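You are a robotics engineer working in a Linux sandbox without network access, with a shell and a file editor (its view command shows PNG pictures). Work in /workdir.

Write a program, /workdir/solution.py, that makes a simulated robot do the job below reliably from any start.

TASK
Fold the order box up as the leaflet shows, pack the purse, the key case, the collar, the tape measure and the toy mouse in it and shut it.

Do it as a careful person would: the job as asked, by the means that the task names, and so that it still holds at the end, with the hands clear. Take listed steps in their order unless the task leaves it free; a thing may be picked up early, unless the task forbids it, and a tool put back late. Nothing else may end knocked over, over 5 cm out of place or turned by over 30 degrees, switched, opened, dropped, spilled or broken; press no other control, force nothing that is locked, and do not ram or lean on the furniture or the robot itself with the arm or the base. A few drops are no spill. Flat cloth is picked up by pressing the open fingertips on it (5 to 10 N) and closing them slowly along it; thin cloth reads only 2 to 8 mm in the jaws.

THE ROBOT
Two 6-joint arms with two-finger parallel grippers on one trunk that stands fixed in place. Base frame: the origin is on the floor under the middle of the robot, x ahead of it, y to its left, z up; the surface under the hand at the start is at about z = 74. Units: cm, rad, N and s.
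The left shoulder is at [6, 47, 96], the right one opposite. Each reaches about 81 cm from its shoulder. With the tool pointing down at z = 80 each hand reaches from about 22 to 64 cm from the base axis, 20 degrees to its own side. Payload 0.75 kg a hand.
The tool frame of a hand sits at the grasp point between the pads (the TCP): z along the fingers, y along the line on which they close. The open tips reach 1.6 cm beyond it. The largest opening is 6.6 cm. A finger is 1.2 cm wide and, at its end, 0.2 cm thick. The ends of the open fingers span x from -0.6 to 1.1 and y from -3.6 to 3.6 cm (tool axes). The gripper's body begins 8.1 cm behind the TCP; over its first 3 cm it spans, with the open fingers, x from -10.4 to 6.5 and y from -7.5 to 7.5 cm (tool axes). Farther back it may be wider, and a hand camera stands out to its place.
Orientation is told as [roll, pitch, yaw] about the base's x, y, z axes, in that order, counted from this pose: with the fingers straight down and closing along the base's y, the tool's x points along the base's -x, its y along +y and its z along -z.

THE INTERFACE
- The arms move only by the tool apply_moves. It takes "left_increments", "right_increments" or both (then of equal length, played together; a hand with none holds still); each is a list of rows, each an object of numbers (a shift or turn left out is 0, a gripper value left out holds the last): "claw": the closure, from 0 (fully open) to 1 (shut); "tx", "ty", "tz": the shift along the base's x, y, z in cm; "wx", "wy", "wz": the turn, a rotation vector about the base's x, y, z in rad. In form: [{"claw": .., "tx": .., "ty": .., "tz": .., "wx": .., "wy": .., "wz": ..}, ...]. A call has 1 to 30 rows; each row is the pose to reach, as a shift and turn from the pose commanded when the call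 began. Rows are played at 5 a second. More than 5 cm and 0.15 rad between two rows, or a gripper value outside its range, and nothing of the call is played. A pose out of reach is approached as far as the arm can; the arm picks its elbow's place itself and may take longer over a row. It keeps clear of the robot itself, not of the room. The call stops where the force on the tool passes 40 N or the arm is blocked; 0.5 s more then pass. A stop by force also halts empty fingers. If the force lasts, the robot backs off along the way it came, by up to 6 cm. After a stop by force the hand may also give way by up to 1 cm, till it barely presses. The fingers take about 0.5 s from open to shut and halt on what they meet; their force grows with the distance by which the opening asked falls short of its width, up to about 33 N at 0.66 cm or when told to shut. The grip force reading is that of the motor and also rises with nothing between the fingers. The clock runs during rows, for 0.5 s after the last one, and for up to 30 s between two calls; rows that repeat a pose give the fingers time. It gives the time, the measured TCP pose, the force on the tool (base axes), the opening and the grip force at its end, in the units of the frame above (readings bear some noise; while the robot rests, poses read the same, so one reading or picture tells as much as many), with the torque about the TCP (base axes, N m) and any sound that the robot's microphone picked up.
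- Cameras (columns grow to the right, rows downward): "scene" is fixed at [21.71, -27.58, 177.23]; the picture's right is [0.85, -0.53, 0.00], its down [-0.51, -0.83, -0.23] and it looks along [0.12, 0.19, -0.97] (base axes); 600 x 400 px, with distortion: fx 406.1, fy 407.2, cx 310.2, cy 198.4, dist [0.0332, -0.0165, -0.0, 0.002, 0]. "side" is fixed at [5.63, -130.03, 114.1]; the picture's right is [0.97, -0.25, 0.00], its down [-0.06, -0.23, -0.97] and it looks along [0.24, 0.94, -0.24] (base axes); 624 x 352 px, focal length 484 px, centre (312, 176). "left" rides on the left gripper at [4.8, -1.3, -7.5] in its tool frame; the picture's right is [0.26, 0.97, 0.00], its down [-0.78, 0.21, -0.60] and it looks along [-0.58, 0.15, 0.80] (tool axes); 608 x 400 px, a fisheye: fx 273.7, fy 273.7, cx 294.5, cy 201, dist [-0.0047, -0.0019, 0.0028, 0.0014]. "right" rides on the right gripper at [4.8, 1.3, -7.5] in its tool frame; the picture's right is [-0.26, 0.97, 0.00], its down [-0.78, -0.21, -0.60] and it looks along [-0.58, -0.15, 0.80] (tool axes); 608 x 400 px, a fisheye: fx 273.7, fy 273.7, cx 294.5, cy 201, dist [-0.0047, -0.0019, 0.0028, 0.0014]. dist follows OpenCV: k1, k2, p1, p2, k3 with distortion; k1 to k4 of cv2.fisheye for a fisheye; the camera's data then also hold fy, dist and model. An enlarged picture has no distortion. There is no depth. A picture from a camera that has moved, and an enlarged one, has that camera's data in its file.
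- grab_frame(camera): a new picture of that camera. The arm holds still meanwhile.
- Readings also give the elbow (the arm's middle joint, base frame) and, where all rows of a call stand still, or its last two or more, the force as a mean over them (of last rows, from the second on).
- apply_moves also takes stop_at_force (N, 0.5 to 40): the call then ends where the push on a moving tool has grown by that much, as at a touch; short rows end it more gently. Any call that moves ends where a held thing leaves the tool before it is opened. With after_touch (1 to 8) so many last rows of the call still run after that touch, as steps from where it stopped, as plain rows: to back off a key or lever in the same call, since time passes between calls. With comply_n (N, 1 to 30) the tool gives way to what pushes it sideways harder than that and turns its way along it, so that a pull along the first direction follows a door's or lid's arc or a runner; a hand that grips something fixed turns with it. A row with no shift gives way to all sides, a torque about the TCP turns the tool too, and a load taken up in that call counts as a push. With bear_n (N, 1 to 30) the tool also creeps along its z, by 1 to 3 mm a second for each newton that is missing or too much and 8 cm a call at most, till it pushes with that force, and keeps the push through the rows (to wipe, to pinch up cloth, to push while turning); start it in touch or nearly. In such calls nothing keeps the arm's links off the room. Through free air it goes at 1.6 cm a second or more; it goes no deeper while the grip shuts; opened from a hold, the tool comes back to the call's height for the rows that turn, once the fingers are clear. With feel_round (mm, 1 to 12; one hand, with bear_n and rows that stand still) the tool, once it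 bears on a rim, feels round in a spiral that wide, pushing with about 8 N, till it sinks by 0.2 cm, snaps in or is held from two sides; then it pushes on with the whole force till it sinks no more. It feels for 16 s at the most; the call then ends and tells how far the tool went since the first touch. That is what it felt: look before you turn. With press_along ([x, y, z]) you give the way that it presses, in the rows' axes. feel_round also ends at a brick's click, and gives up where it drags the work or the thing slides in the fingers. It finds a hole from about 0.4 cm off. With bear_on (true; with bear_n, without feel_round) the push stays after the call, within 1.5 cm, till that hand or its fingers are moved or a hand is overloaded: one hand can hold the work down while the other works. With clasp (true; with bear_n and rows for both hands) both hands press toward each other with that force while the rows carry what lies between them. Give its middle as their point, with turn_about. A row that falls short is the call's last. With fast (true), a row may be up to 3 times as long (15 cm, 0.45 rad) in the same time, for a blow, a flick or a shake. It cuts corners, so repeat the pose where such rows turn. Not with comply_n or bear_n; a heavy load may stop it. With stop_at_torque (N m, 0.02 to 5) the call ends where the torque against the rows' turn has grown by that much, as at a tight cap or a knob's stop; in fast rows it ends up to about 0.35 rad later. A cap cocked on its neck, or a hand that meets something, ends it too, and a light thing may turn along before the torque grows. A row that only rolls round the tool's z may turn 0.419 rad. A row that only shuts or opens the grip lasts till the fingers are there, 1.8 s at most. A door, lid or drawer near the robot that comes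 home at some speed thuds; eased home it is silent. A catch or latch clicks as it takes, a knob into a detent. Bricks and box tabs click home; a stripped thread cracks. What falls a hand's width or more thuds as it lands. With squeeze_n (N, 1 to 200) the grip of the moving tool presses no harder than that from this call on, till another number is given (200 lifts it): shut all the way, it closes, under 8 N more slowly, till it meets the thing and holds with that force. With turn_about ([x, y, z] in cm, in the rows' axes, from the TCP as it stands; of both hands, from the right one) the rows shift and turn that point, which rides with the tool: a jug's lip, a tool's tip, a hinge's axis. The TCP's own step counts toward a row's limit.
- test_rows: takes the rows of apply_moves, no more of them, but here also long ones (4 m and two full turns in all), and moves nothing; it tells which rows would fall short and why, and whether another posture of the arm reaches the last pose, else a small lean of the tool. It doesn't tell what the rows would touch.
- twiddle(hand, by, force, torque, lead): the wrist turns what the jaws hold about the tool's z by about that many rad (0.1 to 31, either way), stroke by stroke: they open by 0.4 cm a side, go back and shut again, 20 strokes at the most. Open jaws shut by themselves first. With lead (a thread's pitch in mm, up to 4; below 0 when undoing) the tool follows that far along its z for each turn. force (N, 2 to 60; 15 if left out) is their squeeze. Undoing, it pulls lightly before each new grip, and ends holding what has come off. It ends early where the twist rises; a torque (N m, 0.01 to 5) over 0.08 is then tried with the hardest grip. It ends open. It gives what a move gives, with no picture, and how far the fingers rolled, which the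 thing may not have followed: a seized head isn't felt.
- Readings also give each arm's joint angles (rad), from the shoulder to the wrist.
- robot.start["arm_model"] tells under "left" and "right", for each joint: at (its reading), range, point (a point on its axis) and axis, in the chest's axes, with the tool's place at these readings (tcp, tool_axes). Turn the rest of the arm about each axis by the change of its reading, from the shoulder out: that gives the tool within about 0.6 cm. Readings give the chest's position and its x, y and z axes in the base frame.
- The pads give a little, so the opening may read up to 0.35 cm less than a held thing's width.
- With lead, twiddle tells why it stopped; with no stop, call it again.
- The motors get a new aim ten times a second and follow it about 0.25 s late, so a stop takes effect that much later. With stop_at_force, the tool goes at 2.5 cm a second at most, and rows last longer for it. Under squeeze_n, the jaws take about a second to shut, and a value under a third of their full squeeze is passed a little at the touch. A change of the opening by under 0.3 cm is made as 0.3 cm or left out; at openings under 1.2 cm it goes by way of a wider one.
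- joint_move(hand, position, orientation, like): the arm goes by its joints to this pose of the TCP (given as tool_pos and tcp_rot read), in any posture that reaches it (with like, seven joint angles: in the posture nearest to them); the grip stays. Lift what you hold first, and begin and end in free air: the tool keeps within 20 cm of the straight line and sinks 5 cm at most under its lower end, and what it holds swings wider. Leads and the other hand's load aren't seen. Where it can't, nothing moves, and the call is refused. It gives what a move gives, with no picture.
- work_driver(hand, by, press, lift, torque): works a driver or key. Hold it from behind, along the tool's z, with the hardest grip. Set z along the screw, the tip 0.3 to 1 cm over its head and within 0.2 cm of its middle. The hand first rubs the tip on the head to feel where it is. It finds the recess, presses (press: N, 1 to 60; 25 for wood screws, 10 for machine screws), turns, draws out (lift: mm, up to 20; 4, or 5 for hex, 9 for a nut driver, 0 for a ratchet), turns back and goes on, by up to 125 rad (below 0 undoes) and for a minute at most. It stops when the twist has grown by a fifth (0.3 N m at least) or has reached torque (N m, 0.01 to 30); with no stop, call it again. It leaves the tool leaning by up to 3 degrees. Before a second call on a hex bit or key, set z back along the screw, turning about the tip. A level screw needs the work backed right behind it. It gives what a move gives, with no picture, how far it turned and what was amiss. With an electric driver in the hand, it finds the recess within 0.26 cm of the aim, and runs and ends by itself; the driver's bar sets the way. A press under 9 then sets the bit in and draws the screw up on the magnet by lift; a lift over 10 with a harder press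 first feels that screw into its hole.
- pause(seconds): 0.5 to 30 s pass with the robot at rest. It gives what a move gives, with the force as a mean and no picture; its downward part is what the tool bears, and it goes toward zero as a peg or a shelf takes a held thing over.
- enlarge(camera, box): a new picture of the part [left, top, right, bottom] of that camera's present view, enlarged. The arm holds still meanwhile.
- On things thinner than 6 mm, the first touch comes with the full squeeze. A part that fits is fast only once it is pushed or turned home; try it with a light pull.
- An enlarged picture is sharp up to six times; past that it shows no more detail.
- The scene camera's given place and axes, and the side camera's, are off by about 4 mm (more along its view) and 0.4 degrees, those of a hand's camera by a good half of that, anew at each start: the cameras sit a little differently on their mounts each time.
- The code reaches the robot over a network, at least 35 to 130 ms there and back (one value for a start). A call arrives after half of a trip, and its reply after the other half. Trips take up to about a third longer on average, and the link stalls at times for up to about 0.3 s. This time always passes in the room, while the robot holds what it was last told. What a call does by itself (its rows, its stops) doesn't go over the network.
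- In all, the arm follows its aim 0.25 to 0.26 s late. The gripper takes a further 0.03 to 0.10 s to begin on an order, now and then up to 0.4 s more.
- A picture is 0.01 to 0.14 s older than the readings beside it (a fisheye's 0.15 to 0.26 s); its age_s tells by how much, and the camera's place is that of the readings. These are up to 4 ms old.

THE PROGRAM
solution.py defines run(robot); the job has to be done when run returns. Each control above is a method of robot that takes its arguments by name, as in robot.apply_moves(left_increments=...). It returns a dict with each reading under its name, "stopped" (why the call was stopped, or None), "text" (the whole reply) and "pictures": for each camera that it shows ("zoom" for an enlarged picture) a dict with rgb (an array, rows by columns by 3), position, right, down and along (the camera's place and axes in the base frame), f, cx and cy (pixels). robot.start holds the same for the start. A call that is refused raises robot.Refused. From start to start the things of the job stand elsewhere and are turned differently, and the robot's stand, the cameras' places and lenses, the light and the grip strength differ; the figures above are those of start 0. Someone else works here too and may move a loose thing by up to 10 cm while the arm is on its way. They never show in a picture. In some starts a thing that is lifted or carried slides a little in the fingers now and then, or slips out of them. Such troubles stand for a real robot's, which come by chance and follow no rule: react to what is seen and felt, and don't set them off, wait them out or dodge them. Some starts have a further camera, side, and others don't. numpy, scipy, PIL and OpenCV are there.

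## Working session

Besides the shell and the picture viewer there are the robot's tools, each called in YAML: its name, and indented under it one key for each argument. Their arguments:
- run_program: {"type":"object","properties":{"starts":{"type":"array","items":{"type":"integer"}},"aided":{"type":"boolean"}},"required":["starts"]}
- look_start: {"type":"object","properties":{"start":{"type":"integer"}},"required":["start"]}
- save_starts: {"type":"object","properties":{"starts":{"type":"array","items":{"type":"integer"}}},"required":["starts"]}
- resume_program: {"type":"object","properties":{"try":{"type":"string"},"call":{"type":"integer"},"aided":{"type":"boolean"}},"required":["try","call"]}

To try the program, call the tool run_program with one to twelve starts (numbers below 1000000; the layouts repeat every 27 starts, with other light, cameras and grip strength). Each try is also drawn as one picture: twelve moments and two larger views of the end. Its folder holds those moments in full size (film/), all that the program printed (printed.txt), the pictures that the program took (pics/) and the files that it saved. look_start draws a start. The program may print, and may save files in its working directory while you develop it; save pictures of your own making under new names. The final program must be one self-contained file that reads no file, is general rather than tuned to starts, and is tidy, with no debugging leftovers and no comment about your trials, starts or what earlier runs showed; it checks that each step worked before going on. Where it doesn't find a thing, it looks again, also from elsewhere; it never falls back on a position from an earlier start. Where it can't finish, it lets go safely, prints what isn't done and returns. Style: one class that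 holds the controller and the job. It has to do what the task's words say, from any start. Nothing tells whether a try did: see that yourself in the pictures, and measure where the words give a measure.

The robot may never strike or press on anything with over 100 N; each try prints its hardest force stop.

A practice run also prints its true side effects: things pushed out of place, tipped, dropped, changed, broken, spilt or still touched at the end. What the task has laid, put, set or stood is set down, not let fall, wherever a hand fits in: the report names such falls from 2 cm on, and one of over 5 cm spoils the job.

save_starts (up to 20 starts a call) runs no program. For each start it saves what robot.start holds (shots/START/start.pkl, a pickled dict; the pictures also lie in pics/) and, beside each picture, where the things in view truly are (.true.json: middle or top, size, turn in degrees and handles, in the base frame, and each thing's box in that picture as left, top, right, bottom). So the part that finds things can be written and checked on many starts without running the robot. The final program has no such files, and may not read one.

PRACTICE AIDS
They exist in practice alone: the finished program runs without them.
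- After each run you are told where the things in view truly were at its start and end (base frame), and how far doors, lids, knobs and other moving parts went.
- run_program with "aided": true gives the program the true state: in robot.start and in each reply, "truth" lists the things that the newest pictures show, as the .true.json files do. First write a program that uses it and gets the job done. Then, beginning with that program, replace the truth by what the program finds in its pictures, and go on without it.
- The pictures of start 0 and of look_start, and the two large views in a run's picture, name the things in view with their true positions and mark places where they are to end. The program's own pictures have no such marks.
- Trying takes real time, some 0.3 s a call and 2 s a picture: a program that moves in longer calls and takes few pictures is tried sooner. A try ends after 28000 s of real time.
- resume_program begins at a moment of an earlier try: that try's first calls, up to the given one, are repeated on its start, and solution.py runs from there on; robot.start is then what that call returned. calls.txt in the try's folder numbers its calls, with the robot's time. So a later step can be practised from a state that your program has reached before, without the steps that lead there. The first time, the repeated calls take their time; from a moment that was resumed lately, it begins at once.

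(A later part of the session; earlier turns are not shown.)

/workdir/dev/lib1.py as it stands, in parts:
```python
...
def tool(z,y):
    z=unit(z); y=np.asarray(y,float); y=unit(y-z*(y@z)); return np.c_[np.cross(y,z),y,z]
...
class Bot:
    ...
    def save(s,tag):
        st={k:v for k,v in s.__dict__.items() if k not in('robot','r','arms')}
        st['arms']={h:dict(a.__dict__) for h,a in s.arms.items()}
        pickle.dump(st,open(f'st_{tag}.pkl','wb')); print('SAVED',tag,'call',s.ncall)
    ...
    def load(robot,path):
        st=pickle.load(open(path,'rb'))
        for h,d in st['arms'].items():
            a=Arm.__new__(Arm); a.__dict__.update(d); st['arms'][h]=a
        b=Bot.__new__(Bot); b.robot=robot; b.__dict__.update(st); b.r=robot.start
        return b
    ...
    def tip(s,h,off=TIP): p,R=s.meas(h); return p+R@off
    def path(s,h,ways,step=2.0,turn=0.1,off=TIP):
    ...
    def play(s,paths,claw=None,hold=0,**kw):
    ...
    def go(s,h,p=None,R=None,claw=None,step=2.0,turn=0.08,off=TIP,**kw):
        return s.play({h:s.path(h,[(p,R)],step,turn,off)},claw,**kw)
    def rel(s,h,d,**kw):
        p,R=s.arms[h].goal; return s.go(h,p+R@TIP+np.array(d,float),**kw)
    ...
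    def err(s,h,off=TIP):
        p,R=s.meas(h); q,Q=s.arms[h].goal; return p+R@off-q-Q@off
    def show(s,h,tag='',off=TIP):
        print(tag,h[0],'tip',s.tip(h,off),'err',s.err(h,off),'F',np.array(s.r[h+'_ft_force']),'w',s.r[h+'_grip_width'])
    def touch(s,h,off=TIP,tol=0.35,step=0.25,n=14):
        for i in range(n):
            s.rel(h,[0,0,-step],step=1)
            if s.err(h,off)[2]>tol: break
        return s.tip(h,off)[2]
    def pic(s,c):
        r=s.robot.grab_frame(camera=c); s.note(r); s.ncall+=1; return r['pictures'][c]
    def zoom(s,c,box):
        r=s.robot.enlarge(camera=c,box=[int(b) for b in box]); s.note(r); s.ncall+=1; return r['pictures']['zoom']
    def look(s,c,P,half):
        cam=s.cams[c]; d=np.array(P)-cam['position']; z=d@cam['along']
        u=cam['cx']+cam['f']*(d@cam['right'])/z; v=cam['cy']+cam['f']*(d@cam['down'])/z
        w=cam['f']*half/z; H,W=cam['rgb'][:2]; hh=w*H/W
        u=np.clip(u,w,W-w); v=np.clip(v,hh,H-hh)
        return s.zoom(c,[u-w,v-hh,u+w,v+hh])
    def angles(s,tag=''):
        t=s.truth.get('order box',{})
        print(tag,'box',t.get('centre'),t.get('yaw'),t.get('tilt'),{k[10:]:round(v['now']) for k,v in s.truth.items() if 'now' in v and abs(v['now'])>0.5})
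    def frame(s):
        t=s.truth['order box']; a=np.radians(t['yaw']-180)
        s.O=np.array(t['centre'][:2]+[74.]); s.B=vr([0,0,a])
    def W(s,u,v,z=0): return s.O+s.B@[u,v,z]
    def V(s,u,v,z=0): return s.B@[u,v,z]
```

View /workdir/dev/v.png

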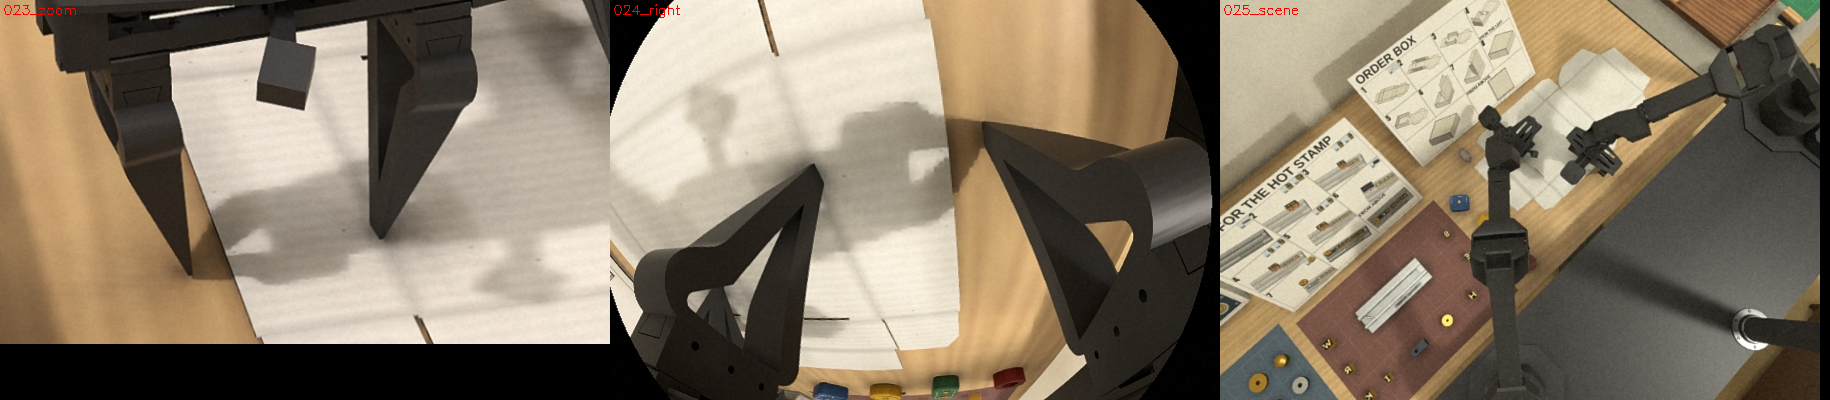

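```bash
cd /workdir; cat > dev/e5.py <<'EOF'
def run(robot):
    b=Bot.load(robot,'/workdir/runs/009_start23/st_a.pkl'); W,V=b.W,b.V
    F=np.array([0.25,3.3,1.6])
    b.go('right',W(-15.8,-4,1.5),off=F,step=1)
    b.go('right',W(-15.8,-4,1.0),tool(V(0.45,0,-1),V(-1,0)),off=F,step=1)
    z=b.touch('right',off=F,tol=0.25); b.show('right',off=F)
    z-=74
    for u in np.arange(-15.4,-13.3,0.4):
        b.go('right',W(u,-4,z-0.1),off=F,step=0.3); b.show('right',off=F); b.look('side',W(-12,-4,3),7); b.angles()
    for dz in (0.3,0.6,1.0,1.6):
        b.go('right',W(u+dz*0.2,-4,z+dz),off=F,step=0.3); b.show('right',off=F); b.look('side',W(-12,-4,3),7); b.angles()
    b.save('a')
EOF
cat dev/lib1.py dev/e5.py > solution.py
```

```text
(no output)
```

resume_program:
  try: "009_start23"
  call: 21
  aided: true

```text
start 23: the program ran to its end; ended at 49 s after 27 calls; force stops 0; side effects: order box is still touched; picture: runs/010_start23/film.png
truly, at the start (base frame, cm): order box middle [45.0, -1.7, 74.1], turned -180.0 degrees; purse middle [48.9, 27.1, 74.9], turned 50.0 degrees; order box inside top [45.0, -1.9, 74.2], turned -180.0 degrees; key case middle [32.9, 24.2, 74.9], turned -98.0 degrees; collar middle [24.9, 24.8, 74.8], turned 130.0 degrees; tape measure middle [40.2, 25.7, 74.8], turned 151.0 degrees; toy mouse middle [58.0, 17.0, 74.9], turned 175.0 degrees; brass s type middle [44.8, 35.0, 75.1], turned -90.0 degrees; brass e type middle [36.8, 35.0, 75.1], turned -90.0 degrees; type holder middle [42.8, 54.5, 76.0], turned -90.0 degrees; brass h type middle [28.8, 40.5, 75.1], turned -90.0 degrees; brass paw type middle [28.8, 35.0, 75.1], turned -90.0 degrees; thumb nut middle [28.8, 49.0, 74.8], turned -90.0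 degrees; type leaflet middle [66.7, 54.0, 87.3], turned -90.0 degrees; order box right side middle [33.2, -1.7, 74.1], turned to 0.0 degrees (shut 90.0, open 0.0); end stop middle [28.8, 58.2, 74.7], turned -90.0 degrees
truly, at the end (base frame, cm): order box middle [45.6, -2.3, 74.1], turned -179.0 degrees; purse middle [48.9, 27.1, 74.9], turned 50.0 degrees; order box inside top [45.6, -2.4, 74.2], turned -179.0 degrees; key case middle [32.9, 24.2, 74.9], turned -98.0 degrees; collar middle [24.9, 24.8, 74.8], turned 130.0 degrees; tape measure middle [40.2, 25.7, 74.8], turned 151.0 degrees; toy mouse middle [58.0, 17.0, 74.9], turned 175.0 degrees; order box right side middle [33.8, -2.6, 74.1], turned to 0.1 degrees (shut 90.0, open 0.0); order box front wall middle [45.3, 8.9, 74.1], turned to 0.0 degrees (shut 90.0, open 0.0); order box right back ear middle [34.1, -13.7, 74.1], turned to 0.0 degrees (shut 90.0, open 0.0); order box wall top middle [45.3, 11.8, 74.1], turned to -0.0 degrees (shut 90.0, open 0.0); order box left side middle [57.4, -2.0, 74.1], turned to 0.1 degrees (shut 90.0, open 0.0); order box left front ear middle [57.1, 9.2, 74.1], turned to 0.0 degrees (shut 90.0, open 0.0); order box inner wall middle [45.2, 14.7, 74.1], turned to -0.0 degrees (shut 90.0, open 0.0); order box right front ear middle [33.6, 8.6, 74.1], turned to 0.0 degrees (shut 90.0, open 0.0); order box back wall middle [45.9, -13.5, 74.1], turned to 0.0 degrees (shut 90.0, open 0.0)
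truly, parts that move: order box right side turns from 90 (shut) to 0 (open) degrees: 0 at the start, 0 to 0.1 on the way, 0.1 at the end; order box right back ear turns from 90 (shut) to 0 (open) degrees: 0 at the start, 0 to 0 on the way, 0 at the end; order box right front ear turns from 90 (shut) to 0 (open) degrees: -0 at the start, -0 to -0 on the way, 0 at the end; order box back wall turns from 90 (shut) to 0 (open) degrees: -0 at the start, -0 to -0 on the way, 0 at the end; order box right lid wing turns from 90 (shut) to 0 (open) degrees: 0 at the start, 0 to 0 on the way, 0 at the end; order box front wall turns from 90 (shut) to 0 (open) degrees: -0 at the start, -0 to -0 on the way, 0 at the end; order box wall top turns from 90 (shut) to 0 (open) degrees: -0 at the start, -0 to -0 on the way, -0 at the end; order box left side turns from 90 (shut) to 0 (open) degrees: 0 at the start, 0 to 0.1 on the way, 0.1 at the end
 r tip [29.18 -5.77 74.19] err [-0.02 -0.07  0.44] F [-3.3 -4.5 13.4] w 6.6
 r tip [29.58 -5.74 74.18] err [-0.02 -0.04  0.09] F [-2.2 -3.6 -5. ] w 6.6
 box [45.3, -2.2, 74.1] 180.0 0 {}
 r tip [29.96 -5.41 74.14] err [-0.04  0.29  0.05] F [ -5.2 -11.3   3.8] w 6.6
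 box [45.3, -2.2, 74.1] 180.0 0 {}
 r tip [30.3  -5.61 74.16] err [-0.1   0.09  0.07] F [ -6.3 -11.1   3.3] w 6.6
 box [45.3, -2.2, 74.1] 180.0 0 {}
 r tip [30.75 -5.62 74.13] err [-0.05  0.08  0.04] F [ -6.7 -11.9   4.9] w 6.6
 box [45.3, -2.2, 74.1] 180.0 0 {}
 r tip [30.83 -5.45 74.17] err [-0.37  0.25  0.08] F [ -7.7 -11.6   5. ] w 6.6
 box [45.3, -2.2, 74.1] 180.0 0 {}
 r tip [31.09 -5.47 74.11] err [-0.51  0.23  0.02] F [ -9.8 -10.8   7.4] w 6.6
 box [45.5, -2.3, 74.1] -179.0 0 {}
 r tip [31.14 -5.52 74.12] err [-0.52  0.18 -0.37] F [-3.3  0.9 -6.6] w 6.6
 box [45.6, -2.3, 74.1] -179.0 0 {}
 r tip [31.67 -5.63 74.6 ] err [-0.05  0.07 -0.19] F [-0.1  0.3 -7.2] w 6.6
 box [45.6, -2.3, 74.1] -179.0 0 {}
 r tip [31.7  -5.7  75.03] err [-0.1   0.   -0.16] F [-0.1 -0.7 -6.7] w 6.6
 box [45.6, -2.3, 74.1] -179.0 0 {}
 r tip [31.81 -5.73 75.63] err [-0.11 -0.03 -0.16] F [-1.5 -1.8 -7.1] w 6.6
 box [45.6, -2.3, 74.1] -179.0 0 {}
SAVED a call 48
```

```bash
cd /workdir; dev/mont.py 010 4 0.7 -8:
```

```text
/workdir/runs/010_start23 8
```

View /workdir/dev/v.png

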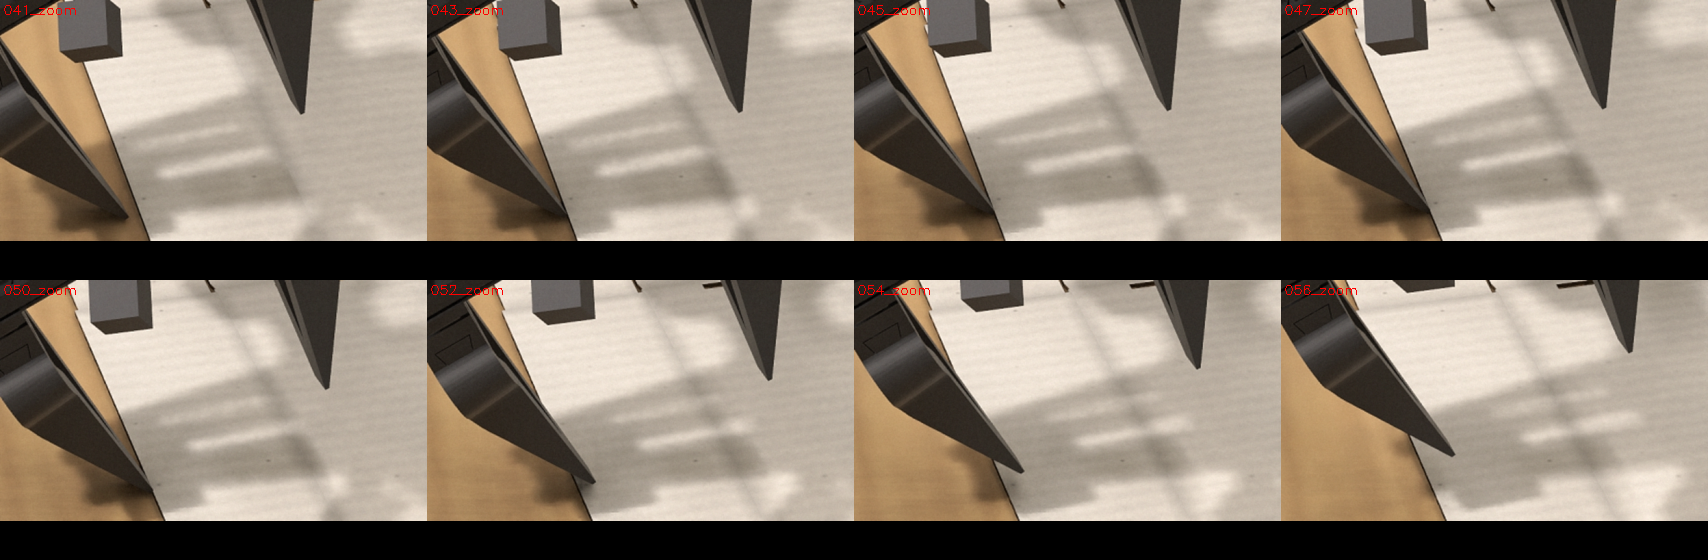

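```bash
cd /workdir; cat > dev/e5.py <<'EOF'
def run(robot):
    b=Bot.load(robot,'/workdir/runs/009_start23/st_a.pkl'); W,V=b.W,b.V
    F=np.array([0.25,-3.3,1.6])
    b.rel('right',[0,0,8])
    b.go('right',W(0,-30,8),tool(V(0,0,-1),V(0,1)),step=2)
    for tilt in (40,55,64):
        t=np.radians(tilt)
        b.pic('scene'); b.frame()
        b.go('right',W(0,-37.0,3),tool(V(0,np.sin(t),-np.cos(t)),V(0,1)),off=F,step=1.5)
        b.go('right',W(0,-37.0,1.0),off=F,step=1)
        z=b.touch('right',off=F,tol=0.25); b.show('right',off=F)
        z-=74
        for v in np.arange(-35.6,-33.0,0.6):
            b.go('right',W(0,v,z-0.2),off=F,step=0.3); b.show('right',off=F); b.zoom('right',[130,100,330,230]); b.angles()
        for dz in (0.4,1.0):
            b.go('right',W(0,v+dz*0.2,z+dz),off=F,step=0.3); b.show('right',off=F); b.zoom('right',[130,100,330,230]); b.angles()
        b.go('right',W(0,-37,z+1.5),off=F,step=0.6)
EOF
cat dev/lib1.py dev/e5.py > solution.py
```

```text
(no output)
```

resume_program:
  try: "009_start23"
  call: 21
  aided: true

```text
start 23: the program ran to its end; ended at 96 s after 70 calls; force stops 0; side effects: order box is still touched; picture: runs/011_start23/film.png
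truly, at the start (base frame, cm): order box middle [45.0, -1.7, 74.1], turned -180.0 degrees; purse middle [48.9, 27.1, 74.9], turned 50.0 degrees; order box inside top [45.0, -1.9, 74.2], turned -180.0 degrees; key case middle [32.9, 24.2, 74.9], turned -98.0 degrees; collar middle [24.9, 24.8, 74.8], turned 130.0 degrees; tape measure middle [40.2, 25.7, 74.8], turned 151.0 degrees; toy mouse middle [58.0, 17.0, 74.9], turned 175.0 degrees; brass s type middle [44.8, 35.0, 75.1], turned -90.0 degrees; brass e type middle [36.8, 35.0, 75.1], turned -90.0 degrees; type holder middle [42.8, 54.5, 76.0], turned -90.0 degrees; brass h type middle [28.8, 40.5, 75.1], turned -90.0 degrees; brass paw type middle [28.8, 35.0, 75.1], turned -90.0 degrees; thumb nut middle [28.8, 49.0, 74.8], turned -90.0 degrees; type leaflet middle [66.7, 54.0, 87.3], turned -90.0 degrees; order box right side middle [33.2, -1.7, 74.1], turned to 0.0 degrees (shut 90.0, open 0.0); end stop middle [28.8, 58.2, 74.7], turned -90.0 degrees
truly, at the end (base frame, cm): order box middle [45.5, -1.8, 74.1], turned 178.0 degrees; purse middle [48.9, 27.1, 74.9], turned 50.0 degrees; order box inside top [45.5, -1.9, 74.2], turned 178.0 degrees; key case middle [32.9, 24.2, 74.9], turned -98.0 degrees; collar middle [24.9, 24.8, 74.8], turned 130.0 degrees; tape measure middle [40.2, 25.7, 74.8], turned 151.0 degrees; toy mouse middle [58.0, 17.0, 74.9], turned 175.0 degrees; order box lid flap middle [44.1, -34.1, 74.1], turned to 1.0 degrees (shut 90.0, open 0.0); order box front wall middle [46.0, 9.4, 74.1], turned to 0.0 degrees (shut 90.0, open 0.0); order box wall top middle [46.1, 12.3, 74.1], turned to -0.0 degrees (shut 90.0, open 0.0); order box left side middle [57.3, -2.3, 74.1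], turned to 0.0 degrees (shut 90.0, open 0.0); order box left front ear middle [57.8, 8.8, 74.1], turned to 0.0 degrees (shut 90.0, open 0.0); order box inner wall middle [46.2, 15.2, 74.1], turned to -0.0 degrees (shut 90.0, open 0.0); order box right side middle [33.7, -1.3, 74.1], turned to 0.1 degrees (shut 90.0, open 0.0); order box right front ear middle [34.2, 9.8, 74.1], turned to 0.0 degrees (shut 90.0, open 0.0); order box back wall middle [45.0, -13.0, 74.1], turned to 0.1 degrees (shut 90.0, open 0.0)
truly, parts that move: order box right side turns from 90 (shut) to 0 (open) degrees: 0 at the start, 0 to 0.1 on the way, 0.1 at the end; order box front wall turns from 90 (shut) to 0 (open) degrees: 0 at the start, 0 to 0 on the way, 0 at the end; order box right back ear turns from 90 (shut) to 0 (open) degrees: 0 at the start, 0 to 0 on the way, 0 at the end; order box wall top turns from 90 (shut) to 0 (open) degrees: -0 at the start, -0 to -0 on the way, -0 at the end; order box left side turns from 90 (shut) to 0 (open) degrees: 0 at the start, 0 to 0 on the way, 0 at the end; order box left front ear turns from 90 (shut) to 0 (open) degrees: 0 at the start, 0 to 0 on the way, 0 at the end; order box inner wall turns from 90 (shut) to 0 (open) degrees: -0 at the start, -0 to -0 on the way, -0 at the end; order box right front ear turns from 90 (shut) to 0 (open) degrees: 0 at the start, 0 to 0 on the way, 0 at the end
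38.16  74.17] err [ 0.23 -1.56  0.2 ] F [  0.  -18.3  18.4] w 6.56
 box [45.3, -2.2, 74.1] 180.0 0 {}
 r tip [ 45.69 -37.84  74.17] err [ 0.39 -1.84  0.19] F [ -2.  -19.   17.5] w 6.6
 box [45.3, -2.2, 74.1] 180.0 0 {}
 r tip [ 45.82 -37.18  74.19] err [ 0.52 -1.78  0.21] F [ -1.7 -17.5  16.4] w 6.6
 box [45.3, -2.2, 74.1] 180.0 0 {}
 r tip [ 45.61 -36.85  74.22] err [ 0.31 -1.53 -0.35] F [  6.  -12.8  -8.9] w 6.6
 box [45.3, -2.2, 74.1] 180.0 0 {}
 r tip [ 45.54 -36.81  74.84] err [ 0.24 -1.61 -0.33] F [  9.5 -13.   -8. ] w 6.6
 box [45.4, -2.2, 74.1] 180.0 0 {'lid flap': 8}
 r tip [ 44.73 -39.18  74.15] err [-0.03 -0.09  0.4 ] F [-15.9  -1.7  17.1] w 6.47
 r tip [ 45.06 -37.88  74.25] err [ 0.28 -0.19  0.3 ] F [ 7.7 -2.8 -4.2] w 6.6
 box [45.4, -2.2, 74.1] 179.0 0 {'lid flap': 1}
 r tip [ 45.04 -37.86  74.2 ] err [ 0.25 -0.76  0.25] F [  0.6 -10.5  12.1] w 6.53
 box [45.4, -2.2, 74.1] 179.0 0 {'lid flap': 1}
 r tip [ 45.09 -37.86  74.2 ] err [ 0.29 -1.37  0.24] F [ -0.1 -17.2  16.7] w 6.49
 box [45.4, -2.2, 74.1] 179.0 0 {'lid flap': 1}
 r tip [ 45.27 -37.53  74.25] err [ 0.46 -1.63  0.3 ] F [ -0.8 -23.6  21.3] w 6.51
 box [45.4, -2.2, 74.1] 179.0 0 {'lid flap': 1}
 r tip [ 45.51 -36.91  74.29] err [ 0.69 -1.62  0.34] F [  2.6 -17.6  15. ] w 6.51
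 box [45.4, -2.2, 74.1] 179.0 0 {'lid flap': 1}
 r tip [ 45.21 -36.76  74.3 ] err [ 0.38 -1.55 -0.25] F [ 11.2 -14.2  -8.2] w 6.6
 box [45.4, -2.1, 74.1] 179.0 0 {'lid flap': 1}
 r tip [ 45.24 -36.69  74.85] err [ 0.41 -1.59 -0.31] F [  5.6 -14.1  -7.2] w 6.6
 box [45.4, -2.0, 74.1] 179.0 0 {'lid flap': 8}
 r tip [ 44.28 -39.11  74.27] err [ 0.17 -0.13  0.27] F [ 1.6 -2.4  7.9] w 6.53
 r tip [ 44.59 -38.08  74.33] err [ 0.43 -0.51  0.26] F [ 8.7 -5.8 -6.1] w 6.58
 box [45.4, -2.0, 74.1] 178.0 0 {}
 r tip [ 44.53 -37.62  74.29] err [ 0.35 -0.64  0.21] F [ 0.5 -8.1  9.6] w 6.56
 box [45.4, -2.0, 74.1] 178.0 0 {}
 r tip [ 44.59 -37.23  74.25] err [ 0.4  -0.85  0.18] F [  2.9 -12.8  10.2] w 6.51
 box [45.4, -2.0, 74.1] 178.0 0 {}
 r tip [ 44.68 -36.94  74.21] err [ 0.46 -1.16  0.14] F [  4.5 -15.1  10.9] w 6.49
 box [45.4, -2.0, 74.1] 178.0 0 {}
 r tip [ 44.74 -36.68  74.26] err [ 0.5  -1.5   0.19] F [  5.4 -17.2  -0.5] w 6.6
 box [45.4, -2.0, 74.1] 178.0 0 {}
 r tip [ 44.72 -36.63  74.41] err [ 0.47 -1.53 -0.26] F [  7.9 -14.9  -8.8] w 6.6
 box [45.5, -2.0, 74.1] 178.0 0 {'lid flap': 2}
 r tip [ 44.68 -36.48  75.  ] err [ 0.43 -1.5  -0.28] F [  7.8 -15.7  -8.5] w 6.6
 box [45.5, -1.9, 74.1] 178.0 0 {'lid flap': 9}
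```

```bash
cd /workdir; cat > dev/e5.py <<'EOF'
def run(robot):
    b=Bot.load(robot,'/workdir/runs/009_start23/st_a.pkl'); W,V=b.W,b.V
    F=np.array([0.25,3.3,1.6]); b.frame()
    T=lambda d:tool(V(np.sin(np.radians(d)),0,-np.cos(np.radians(d))),V(-1,0))
    b.go('right',W(-15.5,-3,1.5),off=F,step=1)
    b.go('right',W(-15.5,-3,1.0),T(40),off=F,step=1)
    z=b.touch('right',off=F,tol=0.2); b.show('right',off=F); z-=74
    def see(): b.look('side',W(-10,-3,3),10); b.angles()
    b.go('right',W(-13.8,-3,z-0.1),off=F,step=0.3); b.show('right',off=F); see()
    b.go('right',W(-13.6,-3,z+1.2),off=F,step=0.2); b.show('right',off=F); see()
    b.go('right',W(-12.5,-3,z+1.6),off=F,step=0.3); b.show('right',off=F); see()
    b.go('right',W(-11.5,-3,z+2.0),T(25),off=F,step=0.3); b.show('right',off=F); see()
    b.save('a')
    b.go('right',W(-14,-3,z+2.0),off=F,step=0.5); see()
    for u in (-10.5,-9.2,-8):
        b.go('right',W(u,-3,z+3.0),T(10),off=F,step=0.5); see()
        b.go('right',W(-14,-3,z+2.0),off=F,step=0.5); see()
EOF
cat dev/lib1.py dev/e5.py > solution.py
```

```text
(no output)
```

resume_program:
  try: "009_start23"
  call: 21
  aided: true

```text
start 23: the program ran to its end; ended at 65 s after 28 calls; force stops 0; side effects: order box is still touched; picture: runs/012_start23/film.png
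truly, at the start (base frame, cm): order box middle [45.0, -1.7, 74.1], turned -180.0 degrees; purse middle [48.9, 27.1, 74.9], turned 50.0 degrees; order box inside top [45.0, -1.9, 74.2], turned -180.0 degrees; key case middle [32.9, 24.2, 74.9], turned -98.0 degrees; collar middle [24.9, 24.8, 74.8], turned 130.0 degrees; tape measure middle [40.2, 25.7, 74.8], turned 151.0 degrees; toy mouse middle [58.0, 17.0, 74.9], turned 175.0 degrees; brass s type middle [44.8, 35.0, 75.1], turned -90.0 degrees; brass e type middle [36.8, 35.0, 75.1], turned -90.0 degrees; type holder middle [42.8, 54.5, 76.0], turned -90.0 degrees; brass h type middle [28.8, 40.5, 75.1], turned -90.0 degrees; brass paw type middle [28.8, 35.0, 75.1], turned -90.0 degrees; thumb nut middle [28.8, 49.0, 74.8], turned -90.0 degrees; type leaflet middle [66.7, 54.0, 87.3], turned -90.0 degrees; order box right side middle [33.2, -1.7, 74.1], turned to 0.0 degrees (shut 90.0, open 0.0); end stop middle [28.8, 58.2, 74.7], turned -90.0 degrees
truly, at the end (base frame, cm): order box middle [45.4, -2.2, 74.1], turned 180.0 degrees; purse middle [48.9, 27.1, 74.9], turned 50.0 degrees; order box inside top [45.4, -2.4, 74.2], turned 180.0 degrees; key case middle [32.9, 24.2, 74.9], turned -98.0 degrees; collar middle [24.9, 24.8, 74.8], turned 130.0 degrees; tape measure middle [40.2, 25.7, 74.8], turned 151.0 degrees; toy mouse middle [58.0, 17.0, 74.9], turned 175.0 degrees; order box right side middle [33.6, -2.2, 74.1], turned to 0.8 degrees (shut 90.0, open 0.0); order box front wall middle [45.4, 8.9, 74.1], turned to 0.0 degrees (shut 90.0, open 0.0); order box right back ear middle [33.6, -13.3, 74.1], turned to 0.0 degrees (shut 90.0, open 0.0); order box wall top middle [45.4, 11.9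, 74.1], turned to -0.0 degrees (shut 90.0, open 0.0); order box left side middle [57.2, -2.3, 74.1], turned to 0.0 degrees (shut 90.0, open 0.0); order box left front ear middle [57.2, 8.9, 74.1], turned to 0.0 degrees (shut 90.0, open 0.0); order box inner wall middle [45.4, 14.8, 74.1], turned to -0.0 degrees (shut 90.0, open 0.0); order box right front ear middle [33.7, 8.9, 74.1], turned to 0.0 degrees (shut 90.0, open 0.0); order box back wall middle [45.4, -13.4, 74.1], turned to 0.0 degrees (shut 90.0, open 0.0)
truly, parts that move: order box right side turns from 90 (shut) to 0 (open) degrees: 0 at the start, 0 to 0.8 on the way, 0.8 at the end; order box front wall turns from 90 (shut) to 0 (open) degrees: 0 at the start, 0 to 0 on the way, 0 at the end; order box right back ear turns from 90 (shut) to 0 (open) degrees: 0 at the start, 0 to 0 on the way, 0 at the end; order box wall top turns from 90 (shut) to 0 (open) degrees: -0 at the start, -0 to -0 on the way, -0 at the end; order box left side turns from 90 (shut) to 0 (open) degrees: 0 at the start, 0 to 0 on the way, 0 at the end; order box left front ear turns from 90 (shut) to 0 (open) degrees: 0 at the start, 0 to 0 on the way, 0 at the end; order box inner wall turns from 90 (shut) to 0 (open) degrees: -0 at the start, -0 to -0 on the way, -0 at the end; order box right front ear turns from 90 (shut) to 0 (open) degrees: 0 at the start, 0 to 0 on the way, 0 at the end
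 r tip [29.64 -5.03 74.25] err [-0.06  0.17  0.25] F [ -4.5 -13.5   7.8] w 6.6
 r tip [30.83 -4.91 74.21] err [-0.57  0.29  0.05] F [-10.3 -15.3   8.9] w 6.6
 box [45.3, -2.2, 74.1] 180.0 0 {}
 r tip [31.6  -5.11 75.21] err [-0.    0.09 -0.24] F [-0.6  0.9 -8.4] w 6.6
 box [45.4, -2.2, 74.1] 180.0 0 {'right side': 1}
 r tip [32.59 -5.24 75.59] err [-0.11 -0.04 -0.27] F [-0.6  0.  -6.7] w 6.6
 box [45.4, -2.2, 74.1] 180.0 0 {'right side': 1}
 r tip [33.67 -5.14 76.22] err [-0.03  0.06 -0.04] F [ -6.9 -11.9   2.5] w 6.6
 box [45.4, -2.2, 74.1] 180.0 0 {'right side': 1}
SAVED a call 35
 box [45.4, -2.2, 74.1] 180.0 0 {'right side': 1}
 box [45.4, -2.2, 74.1] 180.0 0 {'right side': 1}
 box [45.4, -2.2, 74.1] 180.0 0 {'right side': 1}
 box [45.4, -2.2, 74.1] 180.0 0 {'right side': 1}
 box [45.4, -2.2, 74.1] 180.0 0 {'right side': 1}
 box [45.4, -2.2, 74.1] 180.0 0 {'right side': 1}
 box [45.4, -2.2, 74.1] 180.0 0 {'right side': 1}
```

```bash
cd /workdir; dev/mont.py 012 4 0.7 -11:
```

```text
/workdir/runs/012_start23 11
```

View /workdir/dev/v.png

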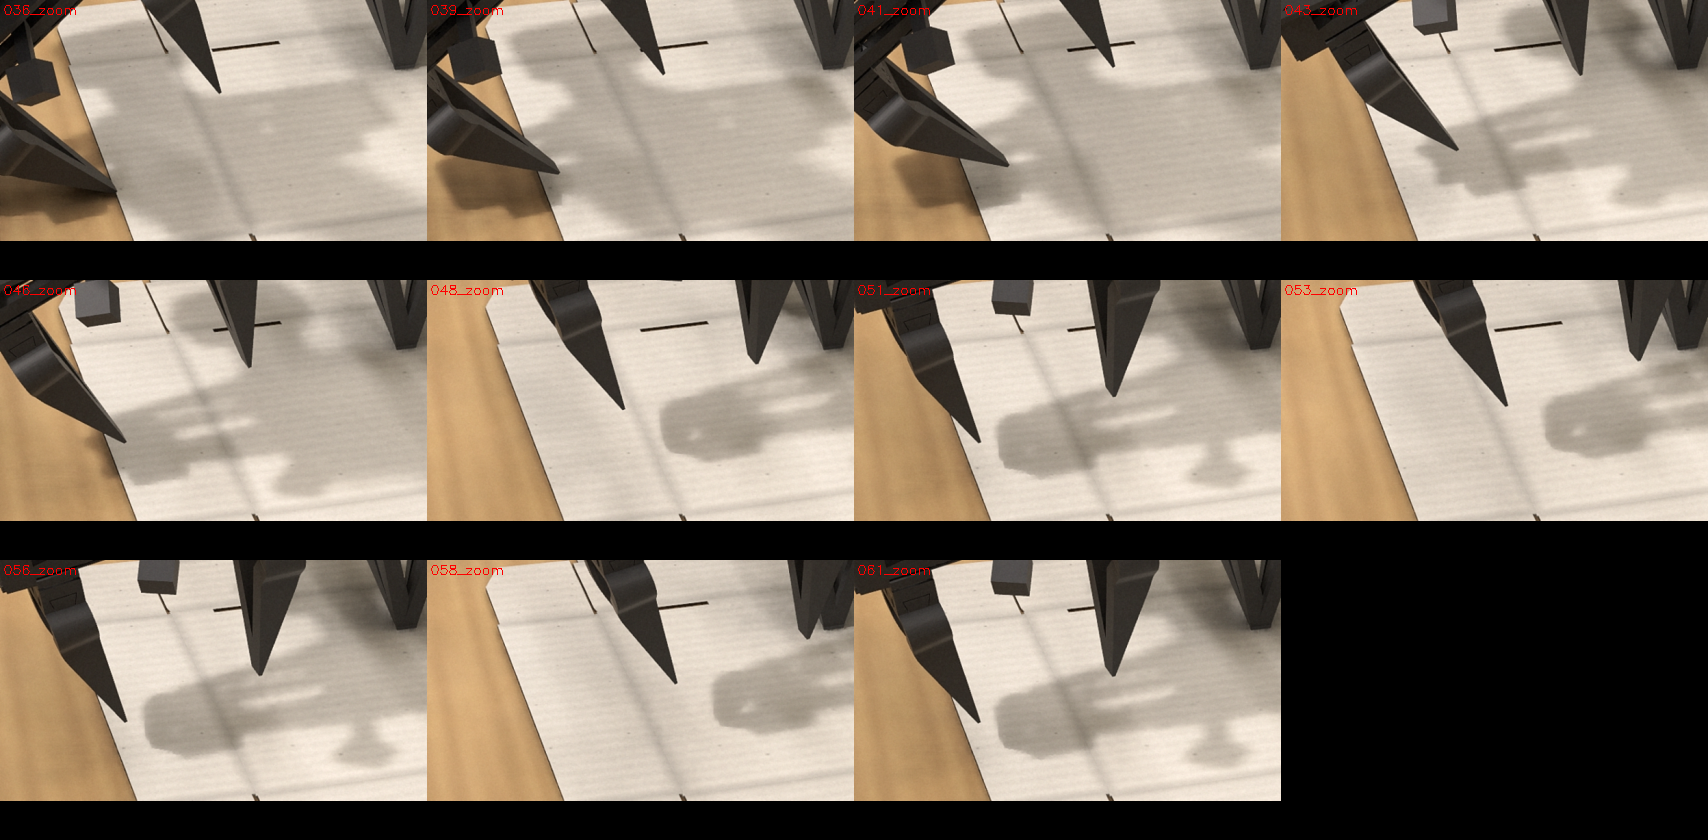

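```bash
cd /workdir; cat > dev/e5.py <<'EOF'
def run(robot):
    b=Bot.load(robot,'/workdir/runs/009_start23/st_a.pkl'); W,V=b.W,b.V
    F=np.array([0.25,3.3,1.6]); b.frame()
    T=lambda d:tool(V(np.sin(np.radians(d)),0,-np.cos(np.radians(d))),V(-1,0))
    b.go('right',W(-15.5,-1,1.5),off=F,step=1)
    b.go('right',W(-15.5,-1,1.0),T(40),off=F,step=1)
    z=b.touch('right',off=F,tol=0.2); b.show('right',off=F); z-=74
    b.save('a')
    def see(): 
        b.look('side',W(-13,-1,1),5); print(b.tip('right',F),b.err('right',F),b.r['right_ft_force'],b.r['right_grip_width'],end=' '); b.angles()
    b.go('right',W(-13.0,-1,z-0.1),off=F,step=0.3); see()
    for dz in (0.3,0.6,0.9,1.2,1.6,2.0):
        b.go('right',W(-13.0+dz*dz/10,-1,z+dz),off=F,step=0.2); see()
    b.go('right',W(-11.5,-1,z+2.0),off=F,step=0.3); see()
    b.save('b')
EOF
cat dev/lib1.py dev/e5.py > solution.py
```

```text
(no output)
```

resume_program:
  try: "009_start23"
  call: 21
  aided: true

```text
start 23: the program ran to its end; ended at 51 s after 23 calls; force stops 0; side effects: order box is still touched; picture: runs/013_start23/film.png
truly, at the start (base frame, cm): order box middle [45.0, -1.7, 74.1], turned -180.0 degrees; purse middle [48.9, 27.1, 74.9], turned 50.0 degrees; order box inside top [45.0, -1.9, 74.2], turned -180.0 degrees; key case middle [32.9, 24.2, 74.9], turned -98.0 degrees; collar middle [24.9, 24.8, 74.8], turned 130.0 degrees; tape measure middle [40.2, 25.7, 74.8], turned 151.0 degrees; toy mouse middle [58.0, 17.0, 74.9], turned 175.0 degrees; brass s type middle [44.8, 35.0, 75.1], turned -90.0 degrees; brass e type middle [36.8, 35.0, 75.1], turned -90.0 degrees; type holder middle [42.8, 54.5, 76.0], turned -90.0 degrees; brass h type middle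 [28.8, 40.5, 75.1], turned -90.0 degrees; brass paw type middle [28.8, 35.0, 75.1], turned -90.0 degrees; thumb nut middle [28.8, 49.0, 74.8], turned -90.0 degrees; type leaflet middle [66.7, 54.0, 87.3], turned -90.0 degrees; order box right side middle [33.2, -1.7, 74.1], turned to 0.0 degrees (shut 90.0, open 0.0); end stop middle [28.8, 58.2, 74.7], turned -90.0 degrees
truly, at the end (base frame, cm): order box middle [45.8, -2.2, 74.1], turned -179.0 degrees; purse middle [48.9, 27.1, 74.9], turned 50.0 degrees; order box inside top [45.8, -2.3, 74.2], turned -179.0 degrees; key case middle [32.9, 24.2, 74.9], turned -98.0 degrees; collar middle [24.9, 24.8, 74.8], turned 130.0 degrees; tape measure middle [40.2, 25.7, 74.8], turned 151.0 degrees; toy mouse middle [58.0, 17.0, 74.9], turned 175.0 degrees; order box right side middle [34.0, -2.5, 74.1], turned to 0.0 degrees (shut 90.0, open 0.0); order box front wall middle [45.5, 9.0, 74.1], turned to 0.0 degrees (shut 90.0, open 0.0); order box wall top middle [45.5, 11.9, 74.1], turned to -0.0 degrees (shut 90.0, open 0.0); order box left side middle [57.6, -1.9, 74.1], turned to 0.1 degrees (shut 90.0, open 0.0); order box left front ear middle [57.3, 9.2, 74.1], turned to 0.0 degrees (shut 90.0, open 0.0); order box right back ear middle [34.3, -13.6, 74.1], turned to 0.1 degrees (shut 90.0, open 0.0); order box right front ear middle [33.8, 8.7, 74.1], turned to 0.0 degrees (shut 90.0, open 0.0); order box inner wall middle [45.4, 14.8, 74.1], turned to -0.0 degrees (shut 90.0, open 0.0); order box back wall middle [46.1, -13.4, 74.1], turned to 0.0 degrees (shut 90.0, open 0.0)
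truly, parts that move: order box right side turns from 90 (shut) to 0 (open) degrees: 0 at the start, 0 to 0.1 on the way, 0 at the end; order box front wall turns from 90 (shut) to 0 (open) degrees: 0 at the start, 0 to 0 on the way, 0 at the end; order box right back ear turns from 90 (shut) to 0 (open) degrees: 0 at the start, 0 to 0.1 on the way, 0.1 at the end; order box wall top turns from 90 (shut) to 0 (open) degrees: -0 at the start, -0 to -0 on the way, -0 at the end; order box left side turns from 90 (shut) to 0 (open) degrees: 0 at the start, 0 to 0.1 on the way, 0.1 at the end; order box left front ear turns from 90 (shut) to 0 (open) degrees: 0 at the start, 0 to 0 on the way, 0 at the end; order box inner wall turns from 90 (shut) to 0 (open) degrees: -0 at the start, -0 to -0 on the way, -0 at the end; order box right front ear turns from 90 (shut) to 0 (open) degrees: 0 at the start, 0 to 0.1 on the way, 0 at the end
 r tip [29.68 -3.05 74.18] err [-0.02  0.15  0.43] F [-3.1 -0.2  9.7] w 6.58
SAVED a call 28
[30.99 -2.61 74.2 ] [-1.21  0.59  0.13] [-13.3, -12.1, 11.2] 6.6  box [45.5, -2.2, 74.1] 180.0 0 {}
[31.3  -2.93 74.25] [-0.91  0.27 -0.23] [-2.0, 12.6, -7.1] 6.6  box [45.7, -2.2, 74.1] -179.0 0 {}
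[31.95 -3.18 74.49] [-0.29  0.02 -0.28] [-0.4, -0.6, -6.5] 6.6  box [45.8, -2.2, 74.1] -179.0 0 {}
[32.21 -3.13 74.86] [-0.07  0.07 -0.22] [-0.7, -0.4, -7.3] 6.6  box [45.8, -2.2, 74.1] -179.0 0 {}
[32.23 -3.36 75.08] [-0.12 -0.16 -0.3 ] [4.1, 10.9, -8.4] 6.6  box [45.8, -2.2, 74.1] -179.0 0 {}
[32.33 -3.18 75.5 ] [-0.12  0.02 -0.27] [0.8, 1.0, -7.2] 6.6  box [45.8, -2.2, 74.1] -179.0 0 {}
[32.44 -3.31 75.93] [-0.16 -0.11 -0.25] [4.4, 12.4, -7.9] 6.6  box [45.8, -2.2, 74.1] -179.0 0 {}
[33.68 -3.03 76.2 ] [-0.02  0.17  0.02] [-4.9, -11.9, 3.3] 6.6  box [45.8, -2.2, 74.1] -179.0 0 {}
SAVED b call 44
```

```bash
cd /workdir; dev/mont.py 013 4 0.7 -8:
```

```text
/workdir/runs/013_start23 8
```

View /workdir/dev/v.png

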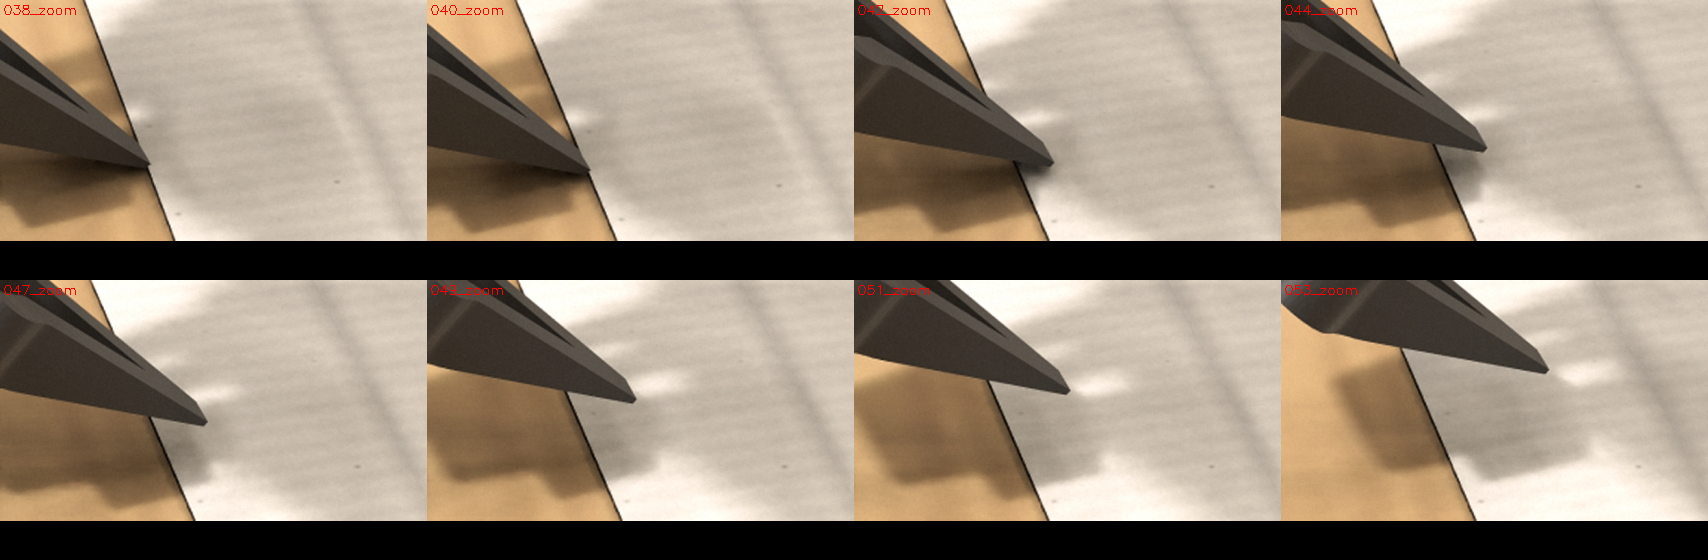

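```bash
cd /workdir; cat > dev/e5.py <<'EOF'
def run(robot):
    b=Bot.load(robot,'/workdir/runs/009_start23/st_a.pkl'); W,V=b.W,b.V
    F=np.array([0.25,3.3,1.6])
    T=lambda d:tool(V(np.sin(np.radians(d)),0,-np.cos(np.radians(d))),V(-1,0))
    def see(): 
        b.look('side',W(-12,-1,2),7); print(b.tip('right',F),b.err('right',F),b.r['right_ft_force'],b.r['right_grip_width'],end=' '); b.angles()
    b.rel('left',[0,0,-0.6])
    for tilt,pre in ((10,0.5),(10,0.9),(5,0.9),(17,0.9)):
        b.pic('scene'); b.frame()
        b.go('right',W(-15.3,0,1.5),T(tilt),off=F,step=1)
        b.go('right',W(-15.3,0,0.7),off=F,step=1)
        z=b.touch('right',off=F,tol=0.2); z-=74
        b.go('right',W(-14.5+pre,0,z-0.15),off=F,step=0.3); see()
        L=5.4-pre
        b.play({'right':b.path('right',[(W(-9.1-L*np.cos(a),0,z+5.4*np.sin(a)),None) for a in np.radians(np.arange(3,31,3))],0.5,off=F)}); see()
        if b.truth['order box right side']['now']>10: break
    b.save('a')
    b.go('right',W(-11,0,z+2.7),off=F,step=0.3); see()
EOF
cat dev/lib1.py dev/e5.py > solution.py
```

```text
(no output)
```

resume_program:
  try: "009_start23"
  call: 21
  aided: true

```text
start 23: the program ran to its end; ended at 78 s after 47 calls; force stops 0; side effects: order box is still touched; order box right side is still touched; picture: runs/014_start23/film.png
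truly, at the start (base frame, cm): order box middle [45.0, -1.7, 74.1], turned -180.0 degrees; purse middle [48.9, 27.1, 74.9], turned 50.0 degrees; order box inside top [45.0, -1.9, 74.2], turned -180.0 degrees; key case middle [32.9, 24.2, 74.9], turned -98.0 degrees; collar middle [24.9, 24.8, 74.8], turned 130.0 degrees; tape measure middle [40.2, 25.7, 74.8], turned 151.0 degrees; toy mouse middle [58.0, 17.0, 74.9], turned 175.0 degrees; brass s type middle [44.8, 35.0, 75.1], turned -90.0 degrees; brass e type middle [36.8, 35.0, 75.1], turned -90.0 degrees; type holder middle [42.8, 54.5, 76.0], turned -90.0 degrees; brass h type middle [28.8, 40.5, 75.1], turned -90.0 degrees; brass paw type middle [28.8, 35.0, 75.1], turned -90.0 degrees; thumb nut middle [28.8, 49.0, 74.8], turned -90.0 degrees; type leaflet middle [66.7, 54.0, 87.3], turned -90.0 degrees; order box right side middle [33.2, -1.7, 74.1], turned to 0.0 degrees (shut 90.0, open 0.0); end stop middle [28.8, 58.2, 74.7], turned -90.0 degrees
truly, at the end (base frame, cm): order box middle [45.6, -2.2, 74.1], turned -180.0 degrees; purse middle [48.9, 27.1, 74.9], turned 50.0 degrees; order box inside top [45.6, -2.4, 74.2], turned -180.0 degrees; key case middle [32.9, 24.2, 74.9], turned -98.0 degrees; collar middle [24.9, 24.8, 74.8], turned 130.0 degrees; tape measure middle [40.2, 25.7, 74.8], turned 151.0 degrees; toy mouse middle [58.0, 17.0, 74.9], turned 175.0 degrees; order box right side middle [34.9, -2.3, 76.3], turned to 53.8 degrees (shut 90.0, open 0.0); order box front wall middle [45.5, 8.9, 74.1], turned to 0.0 degrees (shut 90.0, open 0.0); order box wall top middle [45.5, 11.9, 74.1], turned to -0.0 degrees (shut 90.0, open 0.0); order box left side middle [57.4, -2.2, 74.1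], turned to 0.0 degrees (shut 90.0, open 0.0); order box right front ear middle [34.8, 8.9, 76.3], turned to 0.0 degrees (shut 90.0, open 0.0); order box left front ear middle [57.3, 9.0, 74.1], turned to 0.0 degrees (shut 90.0, open 0.0); order box right back ear middle [35.0, -13.4, 76.3], turned to 0.0 degrees (shut 90.0, open 0.0); order box inner wall middle [45.5, 14.8, 74.1], turned to -0.0 degrees (shut 90.0, open 0.0); order box back wall middle [45.6, -13.4, 74.1], turned to 0.0 degrees (shut 90.0, open 0.0)
truly, parts that move: order box right side turns from 90 (shut) to 0 (open) degrees: 0 at the start, 0 to 53.8 on the way, 53.8 at the end; order box front wall turns from 90 (shut) to 0 (open) degrees: 0 at the start, 0 to 0 on the way, 0 at the end; order box right back ear turns from 90 (shut) to 0 (open) degrees: 0 at the start, 0 to 0 on the way, 0 at the end; order box wall top turns from 90 (shut) to 0 (open) degrees: -0 at the start, -0 to -0 on the way, -0 at the end; order box left side turns from 90 (shut) to 0 (open) degrees: 0 at the start, 0 to 0 on the way, 0 at the end; order box left front ear turns from 90 (shut) to 0 (open) degrees: 0 at the start, 0 to 0 on the way, 0 at the end; order box inner wall turns from 90 (shut) to 0 (open) degrees: -0 at the start, -0 to -0 on the way, -0 at the end; order box right front ear turns from 90 (shut) to 0 (open) degrees: 0 at the start, 0 to 0 on the way, 0 at the end
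[30.61 -1.91 74.02] [-0.69  0.29  0.11] [-10.5, -13.8, 4.6] 6.6  box [45.3, -2.2, 74.1] 180.0 0 {}
[31.87 -2.23 76.65] [-0.09 -0.03 -0.11] [-1.2, 0.7, -8.2] 6.6  box [45.3, -2.2, 74.1] 180.0 0 {}
[30.8  -1.66 74.11] [-0.9   0.54  0.23] [-9.1, -6.5, 6.3] 6.6  box [45.3, -2.2, 74.1] 180.0 0 {}
[32.18 -2.32 76.57] [-0.12 -0.12 -0.16] [-2.1, -2.1, -7.8] 6.6  box [45.4, -2.2, 74.1] 180.0 0 {}
[30.89 -1.82 74.06] [-0.91  0.38  0.19] [-15.0, -15.4, 6.3] 6.6  box [45.4, -2.2, 74.1] 180.0 0 {}
[32.42 -2.2  76.61] [ 0.01 -0.   -0.11] [-1.5, -0.4, -7.1] 6.6  box [45.4, -2.2, 74.1] 180.0 0 {'right side': 1}
[30.85 -1.81 74.13] [-0.95  0.39  0.2 ] [-12.6, -15.8, 7.9] 6.6  box [45.4, -2.3, 74.1] 180.0 0 {'right side': 1}
[31.49 -1.92 76.37] [-0.92  0.28 -0.42] [-5.8, 0.0, -8.3] 6.6  box [45.5, -2.3, 74.1] -180.0 0 {'right side': 26}
SAVED a call 66
[33.81 -1.85 76.68] [-0.59  0.35 -0.11] [-10.9, -13.0, 3.5] 6.6  box [45.6, -2.2, 74.1] -180.0 0 {'right side': 54}
```

```bash
cd /workdir; dev/mont.py 014 4 0.7 'pics/*zoom.png'
```

```text
/workdir/runs/014_start23 9
```

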